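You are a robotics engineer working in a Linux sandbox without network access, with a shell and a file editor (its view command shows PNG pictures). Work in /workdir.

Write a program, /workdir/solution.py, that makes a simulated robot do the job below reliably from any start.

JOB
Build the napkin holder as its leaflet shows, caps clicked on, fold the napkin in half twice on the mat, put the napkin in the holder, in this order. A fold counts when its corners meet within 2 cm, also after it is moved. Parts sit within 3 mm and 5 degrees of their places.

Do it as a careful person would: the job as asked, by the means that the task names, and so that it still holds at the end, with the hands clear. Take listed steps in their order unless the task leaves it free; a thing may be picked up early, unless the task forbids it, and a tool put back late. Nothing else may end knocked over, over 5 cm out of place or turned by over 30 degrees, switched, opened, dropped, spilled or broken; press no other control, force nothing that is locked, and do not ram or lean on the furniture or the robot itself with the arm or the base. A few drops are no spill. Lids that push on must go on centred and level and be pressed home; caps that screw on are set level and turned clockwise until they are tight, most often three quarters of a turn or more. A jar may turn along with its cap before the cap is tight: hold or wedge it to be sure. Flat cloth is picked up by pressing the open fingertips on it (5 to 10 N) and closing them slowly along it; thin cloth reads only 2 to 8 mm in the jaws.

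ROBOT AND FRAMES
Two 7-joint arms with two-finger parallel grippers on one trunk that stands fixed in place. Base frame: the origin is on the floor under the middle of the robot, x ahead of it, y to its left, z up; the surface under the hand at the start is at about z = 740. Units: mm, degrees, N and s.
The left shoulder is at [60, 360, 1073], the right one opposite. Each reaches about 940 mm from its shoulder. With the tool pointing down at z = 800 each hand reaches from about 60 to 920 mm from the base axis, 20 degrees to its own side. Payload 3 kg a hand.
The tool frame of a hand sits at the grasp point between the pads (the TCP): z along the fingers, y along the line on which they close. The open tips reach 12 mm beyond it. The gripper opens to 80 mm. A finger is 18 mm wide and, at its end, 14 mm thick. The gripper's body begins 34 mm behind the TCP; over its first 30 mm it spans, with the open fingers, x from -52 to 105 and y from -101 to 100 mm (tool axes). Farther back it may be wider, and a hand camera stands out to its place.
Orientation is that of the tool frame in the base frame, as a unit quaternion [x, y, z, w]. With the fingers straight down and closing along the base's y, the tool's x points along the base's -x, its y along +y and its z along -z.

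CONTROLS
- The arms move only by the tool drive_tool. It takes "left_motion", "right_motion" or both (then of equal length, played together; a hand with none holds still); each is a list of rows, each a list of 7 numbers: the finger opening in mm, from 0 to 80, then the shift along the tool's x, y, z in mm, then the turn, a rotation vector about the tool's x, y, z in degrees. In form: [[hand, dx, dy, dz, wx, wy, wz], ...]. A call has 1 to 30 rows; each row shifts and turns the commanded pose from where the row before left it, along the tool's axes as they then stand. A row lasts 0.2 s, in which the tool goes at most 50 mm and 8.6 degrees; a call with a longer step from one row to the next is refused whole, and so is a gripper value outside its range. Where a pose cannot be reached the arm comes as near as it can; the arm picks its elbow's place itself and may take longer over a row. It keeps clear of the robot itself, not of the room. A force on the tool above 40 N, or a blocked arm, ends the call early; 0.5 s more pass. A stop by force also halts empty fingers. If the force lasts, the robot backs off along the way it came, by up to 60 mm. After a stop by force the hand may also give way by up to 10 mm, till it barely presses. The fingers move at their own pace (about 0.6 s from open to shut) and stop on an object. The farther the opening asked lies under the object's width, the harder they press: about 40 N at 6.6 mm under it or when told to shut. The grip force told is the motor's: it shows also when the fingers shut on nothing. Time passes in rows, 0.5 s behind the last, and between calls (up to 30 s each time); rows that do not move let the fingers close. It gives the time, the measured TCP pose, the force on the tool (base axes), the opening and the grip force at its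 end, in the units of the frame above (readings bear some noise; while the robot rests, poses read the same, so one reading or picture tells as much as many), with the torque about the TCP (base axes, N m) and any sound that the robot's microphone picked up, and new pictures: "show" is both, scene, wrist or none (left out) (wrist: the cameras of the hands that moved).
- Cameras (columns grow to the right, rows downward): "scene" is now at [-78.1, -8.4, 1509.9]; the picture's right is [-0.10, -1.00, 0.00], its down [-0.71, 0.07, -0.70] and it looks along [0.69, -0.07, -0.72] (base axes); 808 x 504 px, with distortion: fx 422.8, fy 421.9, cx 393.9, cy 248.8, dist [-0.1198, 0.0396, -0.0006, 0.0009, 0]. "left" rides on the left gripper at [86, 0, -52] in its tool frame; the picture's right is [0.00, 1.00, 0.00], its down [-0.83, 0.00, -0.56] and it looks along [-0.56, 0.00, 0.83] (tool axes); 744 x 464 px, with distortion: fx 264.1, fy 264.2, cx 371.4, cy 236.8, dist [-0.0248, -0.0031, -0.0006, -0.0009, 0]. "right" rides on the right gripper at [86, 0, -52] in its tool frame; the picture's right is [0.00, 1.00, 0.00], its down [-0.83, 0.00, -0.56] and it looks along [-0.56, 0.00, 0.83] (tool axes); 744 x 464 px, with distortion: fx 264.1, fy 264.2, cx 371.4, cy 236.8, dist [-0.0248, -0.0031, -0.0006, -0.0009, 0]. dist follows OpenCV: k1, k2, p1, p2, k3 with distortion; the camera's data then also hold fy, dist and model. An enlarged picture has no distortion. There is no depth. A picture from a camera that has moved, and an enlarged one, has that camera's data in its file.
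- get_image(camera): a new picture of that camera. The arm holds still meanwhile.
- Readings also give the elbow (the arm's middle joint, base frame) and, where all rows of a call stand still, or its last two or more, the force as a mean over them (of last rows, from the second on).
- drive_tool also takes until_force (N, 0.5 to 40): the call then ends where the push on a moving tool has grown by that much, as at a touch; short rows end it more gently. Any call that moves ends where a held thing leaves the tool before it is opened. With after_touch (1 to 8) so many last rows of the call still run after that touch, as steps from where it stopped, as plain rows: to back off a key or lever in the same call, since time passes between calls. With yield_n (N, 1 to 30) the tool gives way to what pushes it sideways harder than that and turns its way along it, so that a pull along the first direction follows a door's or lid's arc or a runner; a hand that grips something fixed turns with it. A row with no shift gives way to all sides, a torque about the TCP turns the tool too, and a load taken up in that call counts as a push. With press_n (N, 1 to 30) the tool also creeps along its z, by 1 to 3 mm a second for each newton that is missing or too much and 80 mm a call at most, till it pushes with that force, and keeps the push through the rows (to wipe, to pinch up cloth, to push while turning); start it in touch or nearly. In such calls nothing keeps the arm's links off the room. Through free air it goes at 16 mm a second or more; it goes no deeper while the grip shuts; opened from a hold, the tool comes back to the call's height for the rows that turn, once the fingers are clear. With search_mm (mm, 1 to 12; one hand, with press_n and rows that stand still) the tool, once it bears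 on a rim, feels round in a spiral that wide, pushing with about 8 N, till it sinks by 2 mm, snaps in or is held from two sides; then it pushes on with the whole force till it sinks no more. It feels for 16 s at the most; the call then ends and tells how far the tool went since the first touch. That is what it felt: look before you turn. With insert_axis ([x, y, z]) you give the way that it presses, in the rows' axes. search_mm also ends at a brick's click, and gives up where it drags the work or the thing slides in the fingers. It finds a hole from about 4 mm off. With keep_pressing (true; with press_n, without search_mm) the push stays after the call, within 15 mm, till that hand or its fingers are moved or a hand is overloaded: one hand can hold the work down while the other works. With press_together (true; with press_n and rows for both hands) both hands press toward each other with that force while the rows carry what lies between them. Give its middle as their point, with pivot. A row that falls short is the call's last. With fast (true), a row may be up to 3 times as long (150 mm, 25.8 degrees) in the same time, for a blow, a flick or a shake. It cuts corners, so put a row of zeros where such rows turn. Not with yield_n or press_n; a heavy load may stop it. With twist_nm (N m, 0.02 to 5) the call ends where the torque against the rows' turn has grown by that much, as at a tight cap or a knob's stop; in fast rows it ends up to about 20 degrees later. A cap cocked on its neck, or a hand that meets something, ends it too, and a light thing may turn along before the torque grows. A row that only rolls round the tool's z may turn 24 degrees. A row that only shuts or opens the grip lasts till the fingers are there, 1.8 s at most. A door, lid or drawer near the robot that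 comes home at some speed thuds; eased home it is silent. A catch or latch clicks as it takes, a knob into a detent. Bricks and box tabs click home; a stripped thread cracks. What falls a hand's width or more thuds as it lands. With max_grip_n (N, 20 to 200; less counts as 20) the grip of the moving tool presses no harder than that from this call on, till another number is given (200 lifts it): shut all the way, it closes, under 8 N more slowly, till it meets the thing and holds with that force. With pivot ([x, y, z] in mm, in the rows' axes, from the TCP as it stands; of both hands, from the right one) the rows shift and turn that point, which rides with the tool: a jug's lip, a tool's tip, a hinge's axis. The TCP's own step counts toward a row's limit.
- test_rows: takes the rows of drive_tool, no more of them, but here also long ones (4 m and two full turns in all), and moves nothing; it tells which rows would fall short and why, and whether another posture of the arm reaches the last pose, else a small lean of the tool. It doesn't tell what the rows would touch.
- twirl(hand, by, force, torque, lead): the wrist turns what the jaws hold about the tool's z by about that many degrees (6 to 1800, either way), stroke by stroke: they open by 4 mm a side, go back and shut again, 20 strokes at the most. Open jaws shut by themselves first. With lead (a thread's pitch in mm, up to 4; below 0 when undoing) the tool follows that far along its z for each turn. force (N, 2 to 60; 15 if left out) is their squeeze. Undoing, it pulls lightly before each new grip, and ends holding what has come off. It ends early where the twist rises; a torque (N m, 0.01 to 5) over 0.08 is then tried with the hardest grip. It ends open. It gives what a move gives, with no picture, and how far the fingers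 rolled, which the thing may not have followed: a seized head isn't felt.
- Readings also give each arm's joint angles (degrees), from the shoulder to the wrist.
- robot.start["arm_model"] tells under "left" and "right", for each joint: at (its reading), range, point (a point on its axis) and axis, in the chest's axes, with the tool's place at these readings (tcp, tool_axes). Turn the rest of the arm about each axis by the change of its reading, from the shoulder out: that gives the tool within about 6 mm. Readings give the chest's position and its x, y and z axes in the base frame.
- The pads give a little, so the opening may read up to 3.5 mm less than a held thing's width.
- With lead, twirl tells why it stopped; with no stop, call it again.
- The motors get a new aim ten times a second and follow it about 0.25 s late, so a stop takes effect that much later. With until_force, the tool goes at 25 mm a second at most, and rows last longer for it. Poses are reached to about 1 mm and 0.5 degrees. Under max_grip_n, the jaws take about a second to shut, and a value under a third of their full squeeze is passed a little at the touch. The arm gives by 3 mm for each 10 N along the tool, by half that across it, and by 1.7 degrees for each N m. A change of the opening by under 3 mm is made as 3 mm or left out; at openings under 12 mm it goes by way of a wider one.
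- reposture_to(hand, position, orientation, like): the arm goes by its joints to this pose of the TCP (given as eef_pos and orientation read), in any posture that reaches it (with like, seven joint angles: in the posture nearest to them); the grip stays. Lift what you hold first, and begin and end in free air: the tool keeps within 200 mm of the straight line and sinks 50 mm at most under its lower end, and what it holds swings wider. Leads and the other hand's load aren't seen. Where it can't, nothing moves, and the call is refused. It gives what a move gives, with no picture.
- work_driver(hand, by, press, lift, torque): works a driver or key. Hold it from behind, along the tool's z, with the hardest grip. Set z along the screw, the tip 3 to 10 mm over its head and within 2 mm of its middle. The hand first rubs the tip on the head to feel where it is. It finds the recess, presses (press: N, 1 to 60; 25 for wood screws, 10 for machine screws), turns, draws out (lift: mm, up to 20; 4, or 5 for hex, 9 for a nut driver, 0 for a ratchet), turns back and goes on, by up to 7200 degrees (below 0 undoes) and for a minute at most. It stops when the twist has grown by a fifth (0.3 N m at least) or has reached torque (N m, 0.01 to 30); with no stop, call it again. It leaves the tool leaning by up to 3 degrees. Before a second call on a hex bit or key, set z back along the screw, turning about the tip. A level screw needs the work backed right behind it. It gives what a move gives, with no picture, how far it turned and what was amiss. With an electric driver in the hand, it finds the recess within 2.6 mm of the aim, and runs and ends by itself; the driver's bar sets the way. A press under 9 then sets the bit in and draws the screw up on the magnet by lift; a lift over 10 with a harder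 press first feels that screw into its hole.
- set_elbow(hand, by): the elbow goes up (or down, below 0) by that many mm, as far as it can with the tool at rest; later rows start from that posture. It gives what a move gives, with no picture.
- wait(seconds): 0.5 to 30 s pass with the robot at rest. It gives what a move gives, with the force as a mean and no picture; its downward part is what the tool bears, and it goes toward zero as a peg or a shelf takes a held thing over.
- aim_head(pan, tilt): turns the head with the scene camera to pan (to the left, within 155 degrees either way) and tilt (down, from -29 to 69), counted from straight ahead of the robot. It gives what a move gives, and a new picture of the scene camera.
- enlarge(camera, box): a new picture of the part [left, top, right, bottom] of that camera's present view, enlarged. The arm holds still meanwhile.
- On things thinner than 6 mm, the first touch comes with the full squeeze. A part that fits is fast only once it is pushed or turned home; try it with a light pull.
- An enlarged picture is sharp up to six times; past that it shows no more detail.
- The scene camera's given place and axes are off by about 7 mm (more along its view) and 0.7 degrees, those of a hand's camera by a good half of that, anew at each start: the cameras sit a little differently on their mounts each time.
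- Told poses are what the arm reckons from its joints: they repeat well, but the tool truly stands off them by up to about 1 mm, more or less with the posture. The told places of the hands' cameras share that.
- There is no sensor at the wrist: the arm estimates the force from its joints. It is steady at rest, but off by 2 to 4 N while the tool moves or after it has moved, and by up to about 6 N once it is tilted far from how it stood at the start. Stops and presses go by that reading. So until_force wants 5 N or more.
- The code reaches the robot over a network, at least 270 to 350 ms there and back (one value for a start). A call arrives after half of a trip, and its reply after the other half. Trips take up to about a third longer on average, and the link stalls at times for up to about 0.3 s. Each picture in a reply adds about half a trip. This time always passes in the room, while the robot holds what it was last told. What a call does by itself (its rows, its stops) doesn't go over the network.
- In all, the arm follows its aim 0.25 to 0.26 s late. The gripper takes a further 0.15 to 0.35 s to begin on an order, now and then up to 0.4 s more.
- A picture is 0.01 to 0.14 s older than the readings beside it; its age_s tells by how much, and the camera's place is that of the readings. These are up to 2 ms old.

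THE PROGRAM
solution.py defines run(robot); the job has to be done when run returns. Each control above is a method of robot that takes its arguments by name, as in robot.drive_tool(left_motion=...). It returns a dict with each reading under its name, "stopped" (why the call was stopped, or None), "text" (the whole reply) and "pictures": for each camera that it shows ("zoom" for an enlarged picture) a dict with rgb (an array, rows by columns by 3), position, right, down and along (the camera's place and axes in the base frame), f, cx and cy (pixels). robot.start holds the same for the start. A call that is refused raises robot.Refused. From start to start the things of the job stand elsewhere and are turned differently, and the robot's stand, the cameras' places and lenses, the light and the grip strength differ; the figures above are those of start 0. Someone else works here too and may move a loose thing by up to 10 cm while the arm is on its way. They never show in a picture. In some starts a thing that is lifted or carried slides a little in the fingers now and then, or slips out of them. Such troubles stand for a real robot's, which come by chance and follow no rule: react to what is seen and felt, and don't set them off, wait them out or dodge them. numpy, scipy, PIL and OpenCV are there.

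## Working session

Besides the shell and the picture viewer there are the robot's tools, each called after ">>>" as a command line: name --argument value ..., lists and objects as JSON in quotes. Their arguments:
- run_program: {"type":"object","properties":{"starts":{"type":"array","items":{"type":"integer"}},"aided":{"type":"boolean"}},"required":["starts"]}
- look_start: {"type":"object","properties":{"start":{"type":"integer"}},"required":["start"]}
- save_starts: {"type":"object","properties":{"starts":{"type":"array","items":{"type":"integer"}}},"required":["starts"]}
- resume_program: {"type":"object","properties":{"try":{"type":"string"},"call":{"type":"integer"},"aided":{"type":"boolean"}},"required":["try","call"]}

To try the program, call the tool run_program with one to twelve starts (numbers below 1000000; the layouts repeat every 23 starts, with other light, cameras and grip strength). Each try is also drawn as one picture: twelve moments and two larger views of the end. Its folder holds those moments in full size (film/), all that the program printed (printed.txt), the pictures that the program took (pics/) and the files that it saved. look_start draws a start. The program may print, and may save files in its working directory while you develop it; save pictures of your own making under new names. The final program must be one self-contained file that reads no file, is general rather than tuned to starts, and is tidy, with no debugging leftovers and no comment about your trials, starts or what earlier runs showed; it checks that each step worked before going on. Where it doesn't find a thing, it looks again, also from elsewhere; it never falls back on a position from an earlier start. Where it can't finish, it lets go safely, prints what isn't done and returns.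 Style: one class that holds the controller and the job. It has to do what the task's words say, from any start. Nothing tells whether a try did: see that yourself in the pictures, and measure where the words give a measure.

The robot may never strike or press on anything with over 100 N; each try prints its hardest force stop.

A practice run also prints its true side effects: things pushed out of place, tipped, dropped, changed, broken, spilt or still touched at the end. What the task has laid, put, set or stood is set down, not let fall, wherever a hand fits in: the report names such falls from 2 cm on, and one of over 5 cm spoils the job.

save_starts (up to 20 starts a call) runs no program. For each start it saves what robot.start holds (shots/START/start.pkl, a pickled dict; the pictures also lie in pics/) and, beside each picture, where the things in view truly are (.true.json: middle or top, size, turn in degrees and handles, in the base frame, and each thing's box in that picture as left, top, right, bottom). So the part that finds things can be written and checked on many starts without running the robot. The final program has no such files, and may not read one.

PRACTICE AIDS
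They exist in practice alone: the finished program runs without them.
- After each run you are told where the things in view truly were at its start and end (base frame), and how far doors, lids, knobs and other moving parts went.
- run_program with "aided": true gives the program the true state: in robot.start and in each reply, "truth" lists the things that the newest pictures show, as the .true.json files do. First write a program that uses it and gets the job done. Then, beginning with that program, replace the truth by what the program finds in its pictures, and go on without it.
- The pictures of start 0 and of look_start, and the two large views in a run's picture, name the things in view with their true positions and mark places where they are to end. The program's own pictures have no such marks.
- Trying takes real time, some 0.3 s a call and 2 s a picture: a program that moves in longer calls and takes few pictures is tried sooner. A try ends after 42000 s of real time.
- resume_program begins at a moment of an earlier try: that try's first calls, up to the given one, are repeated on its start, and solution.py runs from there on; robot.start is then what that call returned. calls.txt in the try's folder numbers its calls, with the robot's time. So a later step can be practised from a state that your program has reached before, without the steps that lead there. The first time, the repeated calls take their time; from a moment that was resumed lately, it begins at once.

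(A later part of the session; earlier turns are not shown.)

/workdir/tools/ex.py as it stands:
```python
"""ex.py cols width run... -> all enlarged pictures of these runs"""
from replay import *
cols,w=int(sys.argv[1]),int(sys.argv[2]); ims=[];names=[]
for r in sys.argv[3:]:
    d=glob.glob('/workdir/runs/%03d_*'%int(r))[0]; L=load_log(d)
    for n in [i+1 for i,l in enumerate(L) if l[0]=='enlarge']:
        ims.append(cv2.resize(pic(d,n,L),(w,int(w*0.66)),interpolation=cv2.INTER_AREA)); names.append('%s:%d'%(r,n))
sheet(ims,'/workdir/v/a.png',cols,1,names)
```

>>> resume_program --try "031_start70" --call 65 --aided true

```text
start 70: the program ran to its end; ended at 276 s after 43 calls; force stops 0; side effects: plaid napkin is still touched; picture: runs/062_start70/film.png
truly, at the start (base frame, mm): holder middle [623.0, 5.0, 768.0], turned -85.0 degrees; snowflake panel middle [591.0, -191.0, 764.0], turned -7.0 degrees; lettered panel middle [587.0, -227.0, 764.0], turned -7.0 degrees; snowflake panel middle [582.0, -263.0, 764.0], turned -7.0 degrees; lettered panel middle [578.0, -299.0, 764.0], turned -7.0 degrees; snow cap middle [791.0, -140.0, 750.0], turned -171.0 degrees; snow cap middle [801.0, 12.0, 750.0], turned -178.0 degrees; snow cap middle [788.0, -36.0, 750.0], turned -100.0 degrees; snow cap middle [792.0, -245.0, 750.0], turned 100.0 degrees; napkin middle [692.0, 365.0, 741.0], its own corners [[490.0, 489.0, 741.0], [567.0, 164.0, 741.0], [893.0, 248.0, 741.0], [818.0, 558.0, 741.0]], 98% lying open; mat top [710.0, 360.0, 740.0], turned 90.0 degrees; holder top [623.0, 5.0, 748.0], turned 95.0 degrees; panel rest middle [584.0, -245.0, 748.0], turned -97.0 degrees; long snowflake arm middle [585.0, -372.0, 746.0], turned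 -3.0 degrees; long snowflake arm middle [585.0, -438.0, 746.0], turned 1.0 degrees; long snowflake arm middle [735.0, -372.0, 746.0], turned 3.0 degrees
truly, at the end (base frame, mm): holder middle [623.0, 5.0, 768.0], turned -85.0 degrees; snowflake panel middle [591.0, -191.0, 764.0], turned -7.0 degrees; lettered panel middle [587.0, -227.0, 764.0], turned -7.0 degrees; snowflake panel middle [582.0, -263.0, 764.0], turned -7.0 degrees; lettered panel middle [578.0, -299.0, 764.0], turned -7.0 degrees; snow cap middle [801.0, 12.0, 750.0], turned -178.0 degrees; snow cap middle [788.0, -36.0, 750.0], turned -100.0 degrees; snow cap middle [792.0, -245.0, 750.0], turned 100.0 degrees; napkin middle [561.0, 266.0, 852.0], its own corners [[554.0, 334.0, 745.0], [532.0, 332.0, 741.0], [559.0, 158.0, 786.0], [560.0, 150.0, 794.0]], 8% lying open; mat top [710.0, 360.0, 740.0], turned 90.0 degrees; holder top [623.0, 5.0, 748.0], turned 95.0 degrees
calls 43 time 275
```

```bash
cd /workdir && cat dev/results.txt; cd tools; python ex.py 4 340 60 61 62
```

```text
s=83,st=[(42,0,0)],rg=(38,26,14) | [151 151 148 146] t36 H[170 167 160 152] x[ -9 -16 -21  18] w 3.2 2.9 
      l 1 [142 134 121 139] e24  l -1 [143 146 146 117] e30  b 1 [152 149 133 145] e20  b -1 [144 148 147 116] e33
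s=83,st=[(42,0,0)],rg=(52,30,14) | [131 134 131 125] t47 H[162 162 150 148] x[ 10   7 -20   9] w 3.2 3.2 
      l 1 [132 130 104 121] e30  l -1 [126 129 127 103] e26  b 1 [135 131 116 126] e19  b -1 [123 128 126  96] e32
s=70,st=[(42,0,0)],rg=(38,26,14) | [150 149 145 131] t33 H[220 225 165 160] x[-16 -18  -6   1] w 2.5 2.2 
      l 1 [164 176 144 142] e204  l -1 [176 197 144 127] e183  b 1 [151 102 144 142] e181  b -1 [171 198 143 124] e195
```

View /workdir/v/a.png

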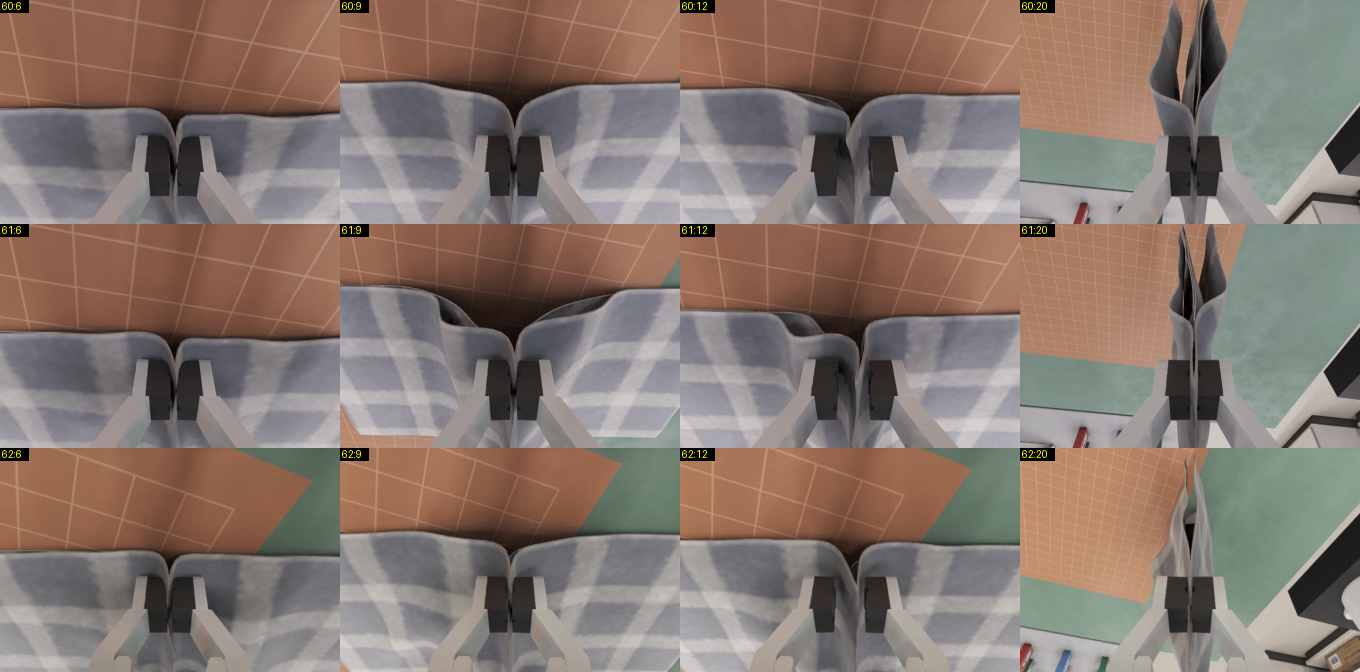

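```bash
cd /workdir && wc -l src/*.py dev/*.py && cat src/00_head.py src/10_geo.py src/20_cam.py
```

```text
    36 src/00_head.py
   126 src/10_geo.py
    91 src/20_cam.py
   232 src/25_models.py
   163 src/27_find.py
   111 src/28_arm.py
   321 src/30_job.py
   198 src/32_build.py
   210 src/34_napkin.py
    12 src/39_run.py
    34 dev/cloth.py
    23 dev/e1.py
    19 dev/e10.py
    39 dev/e11.py
    32 dev/e12.py
    41 dev/e13.py
    29 dev/e2.py
    11 dev/e3.py
    32 dev/e4.py
    16 dev/e5.py
    18 dev/e6.py
    18 dev/e7.py
    16 dev/e8.py
    16 dev/e9.py
    68 dev/lib.py
    26 dev/m1.py
    13 dev/m2.py
    13 dev/m3.py
    29 dev/nap.py
     7 dev/q.py
    45 dev/spy.py
    14 dev/x1.py
    16 dev/x2.py
    20 dev/x3.py
    28 dev/x4.py
    28 dev/x5.py
    32 dev/x6.py
    35 dev/x7.py
  2218 total
"""Builds the napkin holder, folds the napkin twice on the mat and lays it in the holder."""
import functools
import itertools
from collections import namedtuple

import cv2
import numpy as np
from scipy import ndimage
from scipy.spatial.transform import Rotation

HANDS = ('left', 'right')
SIDE = {'left': 1, 'right': -1}
DOWN = np.diag([-1.0, 1.0, -1.0])
TABLE, TABLE_FRONT, MAT_HALF = 740.0, 285.0, 205.0

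# The kit, in mm. Heights count from the underside of each part.
BASE_HALF, FLOOR, POST_AT, POST_HALF, POST_TOP, PEG_TOP = 123.0, 8.0, 110.1, 12.0, 48.0, 56.0
PANEL_HALF, PANEL_THICK, PANEL_HIGH, RACK_FLOOR = 103.0, 6.0, 39.0, 4.0
CAP_RADIUS, CAP_SIDE, CAP_HIGH = 10.8, 11.0, 20.0

# Colours as (log R/B, log G*G/(R*B)), once the camera's cast is taken out.
COLOURS = {'table': (-0.09, 0.31), 'wood': (0.61, 0.17), 'mat': (0.60, -0.08),
           'blue': (-0.27, 0.13), 'white': (0.05, 0.01), 'check': (-0.18, -0.09)}

# The arms: limits of reach and wrist turn, and heights of the TCP.
MOST_STRETCH, MOST_TWIST = 705.0, 146.0
TRAVEL, HOVER = 900.0, 835.0

# Ways to take up the napkin and lay it down again. The jaws close from `opening` with `force` on the cloth and then
# read `least` or more. `path` leads to the release as (ahead, height): it starts shallow, so that the free edges
# trail instead of tucking under. `sweep` lays the crease over. The cloth then lies over `span` from the release.
Pinch = namedtuple('Pinch', 'opening force least path sweep span')
FIRST_FOLD = Pinch(50, 7, 1.0, ((210, 178), (150, 148), (95, 92), (30, 32), (0, 20)), ((-20, 24), (-40, 45)), (-15, 152))
SECOND_FOLD = Pinch(80, 8, 2.2, ((190, 155), (135, 128), (86, 79), (30, 32), (0, 20)), ((-25, 24), (-50, 45)), (-35, 132))
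CARRY = Pinch(80, 8, 3.0, ((170, 150), (120, 135), (78, 85), (30, 38), (0, 20)), ((-22, 24), (-28, 45)), (-54, 120))
INSET = 17.0


# ---------------------------------------------------------------- geometry

def vec(*values):
    return np.array(values, float)


def at(point, z):
    """The place above or below a point at height z."""
    return vec(point[0], point[1], z)


def norm(v):
    return np.sqrt(np.square(v).sum(-1))


def unit(v):
    return v / np.maximum(norm(v), 1e-9)[..., None]


def heading(degrees):
    """The level unit vector that points at this angle."""
    return vec(np.cos(np.radians(degrees)), np.sin(np.radians(degrees)), 0)


def bearing(v):
    return np.degrees(np.arctan2(v[1], v[0]))


def wrap(degrees, period=360):
    return (degrees + period / 2) % period - period / 2


def turn(rotvec):
    return cv2.Rodrigues(np.radians(vec(*rotvec)))[0]


def rotvec_of(axes):
    return np.degrees(Rotation.from_matrix(axes).as_rotvec())


def spin(degrees):
    c, s, _ = heading(degrees)
    return np.array([[c, -s, 0], [s, c, 0], [0, 0, 1]])


def frame(origin, axes=np.eye(3)):
    """A 4 x 4 pose."""
    pose = np.eye(4)
    pose[:3, :3], pose[:3, 3] = axes, origin
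    return pose


def inverse(pose):
    return frame(-pose[:3, :3].T @ pose[:3, 3], pose[:3, :3].T)


def apply(pose, points):
    return np.asarray(points, float) @ pose[:3, :3].T + pose[:3, 3]


def nudged(pose, step):
    """The pose, shifted by step[:3] and turned by step[3:] in its own axes."""
    return pose @ frame(step[:3], turn(step[3:]))


def yaw_of(pose):
    return bearing(pose[:, 0])


def tool(point, yaw, lean=0.0, toward=0.0):
    """A tool pose with the fingers down. At yaw 0 the camera is on the robot's side;
    the fingers lean by `lean` degrees toward the bearing `toward`."""
    return frame(point, turn(lean * heading(toward - 90)) @ spin(yaw) @ DOWN)


def yaw_and_lean(pose):
    """Splits a tool pose's orientation into its yaw and the rotation vector of its lean."""
    axis = vec(pose[1, 2], -pose[0, 2], 0)
    lean = unit(axis) * np.degrees(np.arctan2(norm(axis), -pose[2, 2]))
    return yaw_of(turn(-lean) @ pose[:3, :3] @ DOWN), lean


def shifted(pose, shift):
    return frame(pose[:3, 3] + shift, pose[:3, :3])


def raised(pose, z):
    return frame(at(pose[:3, 3], z), pose[:3, :3])


def slide(middle, shift, angle):
    """Motions that shift a thing and turn it about its middle, from none to the whole in eight steps."""
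    return [frame(middle + shift * t, spin(angle * t)) @ frame(-middle) for t in np.linspace(0, 1, 9)]


def box(pose, x, y, z):
    """A box that spans these intervals in the given frame: its middle's pose and half sizes."""
    spans = np.array([x, y, z], float)
    return pose @ frame(spans.mean(1)), np.abs(spans[:, 1] - spans[:, 0]) / 2


def moved_boxes(pose, boxes):
    return [(pose @ middle, half) for middle, half in boxes]


def distance_to_boxes(boxes, points):
    """Signed distance from each point to the nearest box."""
    nearest = np.full(len(points), np.inf)
    for middle, half in boxes:
        excess = np.abs((points - middle[:3, 3]) @ middle[:3, :3]) - half
        nearest = np.minimum(nearest, norm(np.maximum(excess, 0)) + np.minimum(excess.max(1), 0))
    return nearest


def hidden(boxes, eye, points):
    """Whether a box stands between the eye and each point."""
    blocked = np.zeros(len(points), bool)
    for middle, half in boxes:
        start = (eye - middle[:3, 3]) @ middle[:3, :3]
        ray = (points - eye) @ middle[:3, :3] + 1e-9
        one, other = (-half - start) / ray, (half - start) / ray
        enter, leave = np.minimum(one, other).max(1), np.maximum(one, other).min(1)
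        blocked |= (enter < leave) & (enter < 1) & (leave > 0)
    return blocked


# ---------------------------------------------------------------- pictures

def camera_pose(picture):
    axes = np.c_[picture['right'], picture['down'], picture['along']]
    return frame(picture['position'], Rotation.from_matrix(axes).as_matrix())


def project(view, points, camera=None):
    """Pixels of base-frame points; points outside the lens's field get pixels far off."""
    local = apply(inverse(view['camera'] if camera is None else camera), points)
    depth = np.maximum(local[..., 2], 1e-3)
    x, y = local[..., 0] / depth, local[..., 1] / depth
    r2 = np.minimum(x * x + y * y, 4.0)
    k1, k2, p1, p2, k3 = view.get('dist', np.zeros(5))
    radial = 1 + r2 * (k1 + r2 * (k2 + r2 * k3))
    u = x * radial + 2 * p1 * x * y + p2 * (r2 + 2 * x * x)
    v = y * radial + 2 * p2 * x * y + p1 * (r2 + 2 * y * y)
    pixels = np.stack([view['f'] * u + view['cx'], view.get('fy', view['f']) * v + view['cy']], -1) - 0.5
    return np.where(r2[..., None] < 4.0, pixels, -1e4)


def inside(view, pixels, margin=0):
    height, width = view['rgb'].shape[:2]
    return ((pixels >= margin) & (pixels <= vec(width - 1, height - 1) - margin)).all(-1)


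def sample(image, pixels):
    """Bilinear samples of an image at a two-dimensional array of pixels."""
    return cv2.remap(image, pixels.astype(np.float32), None, cv2.INTER_LINEAR, borderMode=cv2.BORDER_REPLICATE)


def tints(rgb):
    """Per pixel: log R/B, log G*G/(R*B) and the log of the brightness."""
    red, green, blue = cv2.split(np.log(cv2.GaussianBlur(rgb.astype(np.float32), (0, 0), 0.7) + 4))
    return cv2.merge([red - blue, 2 * green - red - blue, (red + green + blue) / 3])


def colour_cast(tint, cast):
    """Improves a guess of the camera's colour cast by the table's colour, if enough of it shows."""
    colours = tint[::4, ::4, :2].reshape(-1, 2) - COLOURS['table']
    for radius in (0.25, 0.12, 0.08):
        table = norm((colours - cast) * (1, 1.6)) < radius
        if table.mean() < 0.08:
            break
        cast = np.median(colours[table], axis=0)
    return cast


def has_colour(tint, *names):
    """Where the nearest of the known colours is one of these."""
    distances = np.stack([norm(tint[..., :2] - np.float32(c)) for c in COLOURS.values()], -1)
    return np.isin(distances.argmin(-1), [list(COLOURS).index(name) for name in names])


def plan(view, z, middle, half, step):
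    """The view as seen from straight above, for things at height z:
    the places of its cells, their tints, and which of them the camera sees."""
    xs, ys = (np.arange(m - h, m + h, step) for m, h in zip(middle, np.broadcast_to(half, 2)))
    places = np.stack(np.broadcast_arrays(xs[:, None], ys[None], z), -1)
    pixels = project(view, places)
    seen = inside(view, pixels, 2) & (sample(view['covered'], pixels) < 0.5)
    return places, sample(view['tint'], pixels), seen


def masked(view, boxes):
    """The view without the part of the picture that these boxes fill."""
    mask = view['covered'].copy()
    grid = np.array(list(itertools.product(np.linspace(-1, 1, 9), repeat=3)))
    for middle, half in boxes:
        pixels = project(view, apply(middle, grid * half))
        pixels = pixels[pixels[:, 0] > -1e4]
        if len(pixels):
            cv2.fillConvexPoly(mask, cv2.convexHull(pixels.astype(np.int32)), 1)
    return dict(view, covered=mask)


def peaks(score, least, apart):
    """Indices of the local maxima above a threshold, best first."""
    found = np.argwhere((score == ndimage.maximum_filter(score, 5)) & (score > least))
    kept = []
    for index in sorted(map(tuple, found), key=lambda i: -score[i]):
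        if all(norm(np.subtract(index, other)) > apart for other in kept):
            kept.append(index)
    return kept


def distinct(poses, apart):
    """The poses without those that lie close to an earlier one."""
    return [pose for k, pose in enumerate(poses) if all(norm(pose[:2, 3] - other[:2, 3]) > apart for other in poses[:k])]
```

```bash
cd /workdir && cat src/34_napkin.py src/39_run.py
```

```text
    # ------------------------------------------------------------ the napkin

    def see_napkin(self):
        """Measures the napkin's corners from above, and the first time also the mat."""
        for attempt in range(2):
            if self.napkin is None or attempt:
                spotted = (find_napkin(masked(view, grown(self.built_boxes(), 15)), (600, 200), (340, 480)) for view in self.overviews())
                self.napkin = next((found[0] for found in spotted if found), self.napkin)
            if self.napkin is None:
                break
            middle = self.napkin.mean(0)
            for view in self.views('left', middle - (40, 0, 0), heights=(1070,)):
                view = masked(view, grown(self.built_boxes(), 3))
                self.mat = find_mat(view) if self.mat is None else self.mat
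                found = find_napkin(view, middle[:2], 330)
                if found and self.mat is not None:
                    self.napkin = found[0]
                    return found[1]
        raise Trouble("the napkin isn't found")

    def sheets(self):
        """For each way to face the napkin: a frame in its middle with y along a mid line, and its half sizes."""
        for k in range(4):
            a, b, c, d = np.roll(self.napkin, k, 0)
            along, across = (b + c - a - d) / 2, (c + d - a - b) / 2
            yield frame(self.napkin.mean(0), spin(bearing(across) - 90)), norm(along) / 2, norm(across) / 2

    def room_for_cloth(self, outline):
        """How far an outline on the table keeps from the holder and from the table's rim."""
        points = (outline + (np.roll(outline, -1, 0) - outline) * np.linspace(0, 1, 7)[:-1, None, None]).reshape(-1, 3)
        holder = np.abs(apply(inverse(self.holder), points)[:, :2]).max(1).min() - BASE_HALF
        return min(holder, outline[:, 0].min() - TABLE_FRONT, self.mat[1, 3] + MAT_HALF + 100 - outline[:, 1].max())

    def plan_press(self, hand, spots, motions, obstacles):
        """The cost and pose for a hand to press on one of these spots, the first being best, and follow the motions."""
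        options = []
        for (rank, spot), lean, yaw in itertools.product(enumerate(spots), (0, 10, 20, 28), range(-180, 180, 30)):
            pose = tool(at(spot, TABLE + 14 + 0.4 * lean), yaw, lean, bearing(spot - shoulder(hand)))
            effort = max(strain(hand, motion @ pose) for motion in (motions[0], motions[-1]))
            options.append((rank + lean / 5 + effort / 5 + abs(twist(hand, motions[len(motions) // 2] @ pose)) / 100, pose))
        return cheapest(options, lambda pose: max(crowding(motion @ pose, 20, obstacles) + strain(hand, motion @ pose) / 50
                                                  for motion in motions), enough=4)

    def plan_pinch(self, pinch):
        """Where to pinch the next crease, and how to slide the napkin first if the hands can't get at it.
        Returns the crease's frame, half the distance of the hands, and the hands' ways for sliding or None."""
        obstacles, options = self.obstacles(), []
        room = min(self.room_for_cloth(self.napkin), 12) - 2
        for sheet, length, width in self.sheets():
            for angle in range(-100, 101, 10):
                yaw = wrap(yaw_of(sheet) + angle)
                if width > 1.5 * length or abs(yaw) > 45:
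                    continue
                for dx, dy in itertools.product(range(-300, 61, 20), range(-120, 121, 20)):
                    distance = pair_distance(frame(sheet[:3, 3] + (dx, dy, 0), spin(yaw)), width - INSET)
                    effort = 3 + abs(angle) / 15 + np.hypot(dx, dy) / 60 + (max(0, distance - 735) / 15) ** 2
                    if distance < 765:
                        options.append(((yaw / 25) ** 2 + effort * any((angle, dx, dy)),
                                        dict(sheet=sheet, length=length, width=width, angle=angle, shift=vec(dx, dy, 0))))

        def extra_cost(option):
            sheet, length, width = option['sheet'], option['length'], option['width']
            motions = slide(sheet[:3, 3], option['shift'], option['angle'])
            cost = pair_cost(hand_pair(motions[-1] @ sheet, width - INSET, 13), pinch.opening, obstacles)
            if cost == np.inf or not (option['angle'] or option['shift'].any()):
                return cost
            if any(self.room_for_cloth(apply(motion, self.napkin)) < room for motion in motions):
                return np.inf
            option['ways'] = {}
            for hand in HANDS:
                if self.folds:
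                    end = np.sign(sheet[1, 0]) * SIDE[hand]
                    spots = [(end * (length - inset), 0, 0) for inset in (30, 55)]
                else:
                    spots = [(25 - length, SIDE[hand] * (width - inset), 0) for inset in (25, 55, 85)]
                effort, pose = self.plan_press(hand, apply(sheet, spots), motions, obstacles)
                if pose is None:
                    return np.inf
                cost, option['ways'][hand] = cost + effort, [motion @ pose for motion in motions]
            return cost

        _, option = cheapest(options, extra_cost, enough=6)
        if option is None:
            corner, middle = min(self.napkin, key=lambda corner: corner[0]), self.napkin.mean(0)
            motions = slide(middle, vec(min(380 - corner[0], -20), np.clip(self.mat[1, 3] + 30 - middle[1], -80, 80), 0), 0)
            _, pose = self.plan_press('left', [corner + 40 * unit(middle - corner)], motions, obstacles)
            if pose is None or corner[0] < 340:
                raise Trouble("the hands can't get at the napkin")
            return None, None, {'left': [motion @ pose for motion in motions]}
        return option['sheet'], option['width'] - INSET, option.get('ways')

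    def hover_over_napkin(self, poses, opening):
        """Brings the hands over these poses. Returns whether the napkin still lies where it was measured."""
        self.grip = dict.fromkeys(HANDS, float(opening))
        self.travel({hand: raised(pose, HOVER + 15) for hand, pose in poses.items()})
        others = {hand: moved_boxes(self.pose(other), hand_boxes(opening)) for hand, other in zip(HANDS, HANDS[::-1])}
        return all(napkin_lies_at(masked(self.look(hand), grown(self.built_boxes() + others[hand], 5)), self.napkin) for hand in poses)

    def drag(self, ways):
        """Slides the napkin with the fingertips pressed on it."""
        if not self.hover_over_napkin({hand: way[0] for hand, way in ways.items()}, 20):
            return
        self.move({hand: [shifted(way[0], (0, 0, 25)), shifted(way[0], (0, 0, 3))] for hand, way in ways.items()}, step=20)
        self.hold_still(ways, 5, press_n=4)
        self.drive({hand: [raised(pose, self.pose(hand)[2, 3]) for pose in way[1:]] for hand, way in ways.items()}, step=20, press_n=4)
        self.napkin = apply(ways['left'][-1] @ inverse(ways['left'][0]), self.napkin)
        self.rise(HANDS, 860)

    def path_cost(self, release, half, way, pinch, obstacles):
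        return max(pair_cost(hand_pair(release, half, height, way * ahead), 80 if height < 25 and not ahead else 26, obstacles)
                   for ahead, height in pinch.path + pinch.sweep)

    def plan_stow(self, half, way):
        """The cost and the frame for releasing the napkin in the holder, with its free edge to this side."""
        obstacles = self.obstacles()
        obstacles = obstacles[obstacles[:, 2] > TABLE + FLOOR + 10]
        releases = [self.holder @ frame((0, 0, FLOOR), spin(yaw)) @ frame((-way * sum(CARRY.span) / 2, 0, 0)) for yaw in range(0, 360, 90)]
        release = min(releases, key=lambda release: abs(yaw_of(release)))
        return max(pair_cost(hand_pair(release, half, height, way * ahead), 26, obstacles) for ahead, height in CARRY.path + CARRY.sweep), release

    def plan_lay(self, half, pinch):
        """Where on the mat to release the folded napkin, to which side of the hands it is to lie, and its outline there."""
        obstacles, options = self.obstacles(), []
        near, far = pinch.span
        for way, yaw in itertools.product((1, -1), range(-50, 51, 10)):
            later = min(self.plan_stow(half, way)[0], 100) + (yaw / 30) ** 2 if pinch is SECOND_FOLD else ((abs(yaw) - 25) / 20) ** 2
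            for x, y in itertools.product(range(-130, 131, 10), repeat=2):
                release = frame(apply(self.mat, (x, y, 0)), spin(yaw)) @ frame((-way * (near + far) / 2, 0, 0))
                outline = apply(release, [(way * ahead, way * side * (half + INSET), 0) for ahead, side in ((near, -1), (far, -1), (far, 1), (near, 1))])
                overhang = np.abs(apply(inverse(self.mat), outline)[:, :2]).max() - MAT_HALF
                distance = pair_distance(release, half, -way * 15)
                if overhang < 25 and (distance < 762 or pinch is FIRST_FOLD):
                    cost = (max(0, overhang + 8) / 6) ** 2 + (max(0, distance - 740) / 15) ** 2 + distance / 200
                    cost += (max(0, pair_distance(release, half, way * pinch.path[0][0]) - 760) / 40) ** 2
                    options.append((later + cost, (release, way, outline)))

        def extra_cost(option):
            release, way, outline = option
            trail = outline + np.outer((0, 1, 1, 0), release[:3, 0] * way * (pinch.path[0][0] - far))
            room = self.room_for_cloth(trail)
            return np.inf if room < 12 else self.path_cost(release, half, way, pinch, obstacles) + (max(0, 35 - room) / 10) ** 2

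        _, option = cheapest(options, extra_cost, enough=30)
        if option is None:
            raise Trouble('there is no room on the mat')
        return option

    def pinch_up(self, grip, half, pinch):
        """Presses the open jaws on the napkin and closes them slowly."""
        poses = hand_pair(grip, half, 16)
        self.move({hand: [shifted(pose, (0, 0, 20)), pose] for hand, pose in poses.items()}, step=20, tolerance=2.5)
        steps = round(pinch.opening / 4.3)
        rows = [[opening] + [0] * 6 for opening in [pinch.opening] * 6 + np.linspace(pinch.opening, 0, steps + 1)[1:].tolist() + [0, 0]]
        self.call('drive_tool', left_motion=rows, right_motion=rows, press_n=pinch.force)
        self.grip = dict.fromkeys(HANDS, 0.0)

    def move_pair(self, stations, half, **options):
        """Takes both hands through stations of (frame on the table, ahead, height)."""
        pairs = [hand_pair(grip, half, height, ahead) for grip, ahead, height in stations]
        self.move({hand: [pair[hand] for pair in pairs] for hand in HANDS}, **options)

    def lift_cloth(self, grip, half, goal):
        """Lifts the pinched napkin till it hangs free, and carries it over the goal."""
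        self.move_pair([(grip, 0, 110), (grip, 0, 250)], half, step=15, tolerance=6)
        motions = slide(grip[:3, 3], at(goal[:3, 3] - grip[:3, 3], 0), wrap(yaw_of(goal) - yaw_of(grip)))
        self.move_pair([(motion @ grip, 0, 250) for motion in motions[1:]], half, step=18, tolerance=6)

    def lay_cloth(self, release, half, way, pinch):
        """Lowers the hanging napkin while drawing back, so that it lies down flat, and lets go."""
        path, sweep = ([(release, way * ahead, height) for ahead, height in part] for part in (pinch.path, pinch.sweep))
        self.move_pair(path[:1], half, step=15, tolerance=3)
        self.hold_still(HANDS, 3)
        self.move_pair(path[1:], half, step=12)
        self.set_grip(HANDS, 26)
        self.move_pair(sweep, half, step=8)
        self.rise(HANDS, 870)

    def fold(self):
        pinch = (FIRST_FOLD, SECOND_FOLD)[self.folds]
        for _ in range(6):
            self.see_napkin()
            grip, half, ways = self.plan_pinch(pinch)
            if ways:
                self.drag(ways)
            elif self.hover_over_napkin(hand_pair(grip, half, 0), pinch.opening):
                break
        else:
            raise Trouble("the napkin can't be brought within reach")
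        release, way, outline = self.plan_lay(half, pinch)
        self.pinch_up(grip, half, pinch)
        self.lift_cloth(grip, half, release @ frame((way * pinch.path[0][0], 0, 0)))
        self.lay_cloth(release, half, way, pinch)
        self.napkin, self.crease = outline, -way * release[:3, 0]
        self.folds += 1

    def stow(self):
        """Takes the folded napkin by its last crease and lays it into the holder."""
        for _ in range(4):
            self.see_napkin()
            sheet, length, width = max((s for s in self.sheets() if s[0][0, 0] > 0), key=lambda s: abs(s[0][:3, 0] @ self.crease))
            half, way = max(width - INSET, 66), -np.sign(sheet[:3, 0] @ self.crease)
            grip = sheet @ frame((-way * (length - 22), 0, 0))
            if self.hover_over_napkin(hand_pair(grip, half, 0), CARRY.opening):
                break
        _, release = self.plan_stow(half, way)
        self.pinch_up(grip, half, CARRY)
        self.lift_cloth(grip, half, release @ frame((way * CARRY.path[0][0], 0, 0)))
        self.lay_cloth(release, half, way, CARRY)
        self.stowed = True

    def run(self):
        try:
            self.survey()
            self.build()
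        except (Trouble, self.robot.Refused) as trouble:
            print('Not finished:', trouble)
        self.park(*HANDS)


def run(robot):
    NapkinJob(robot).run()
```

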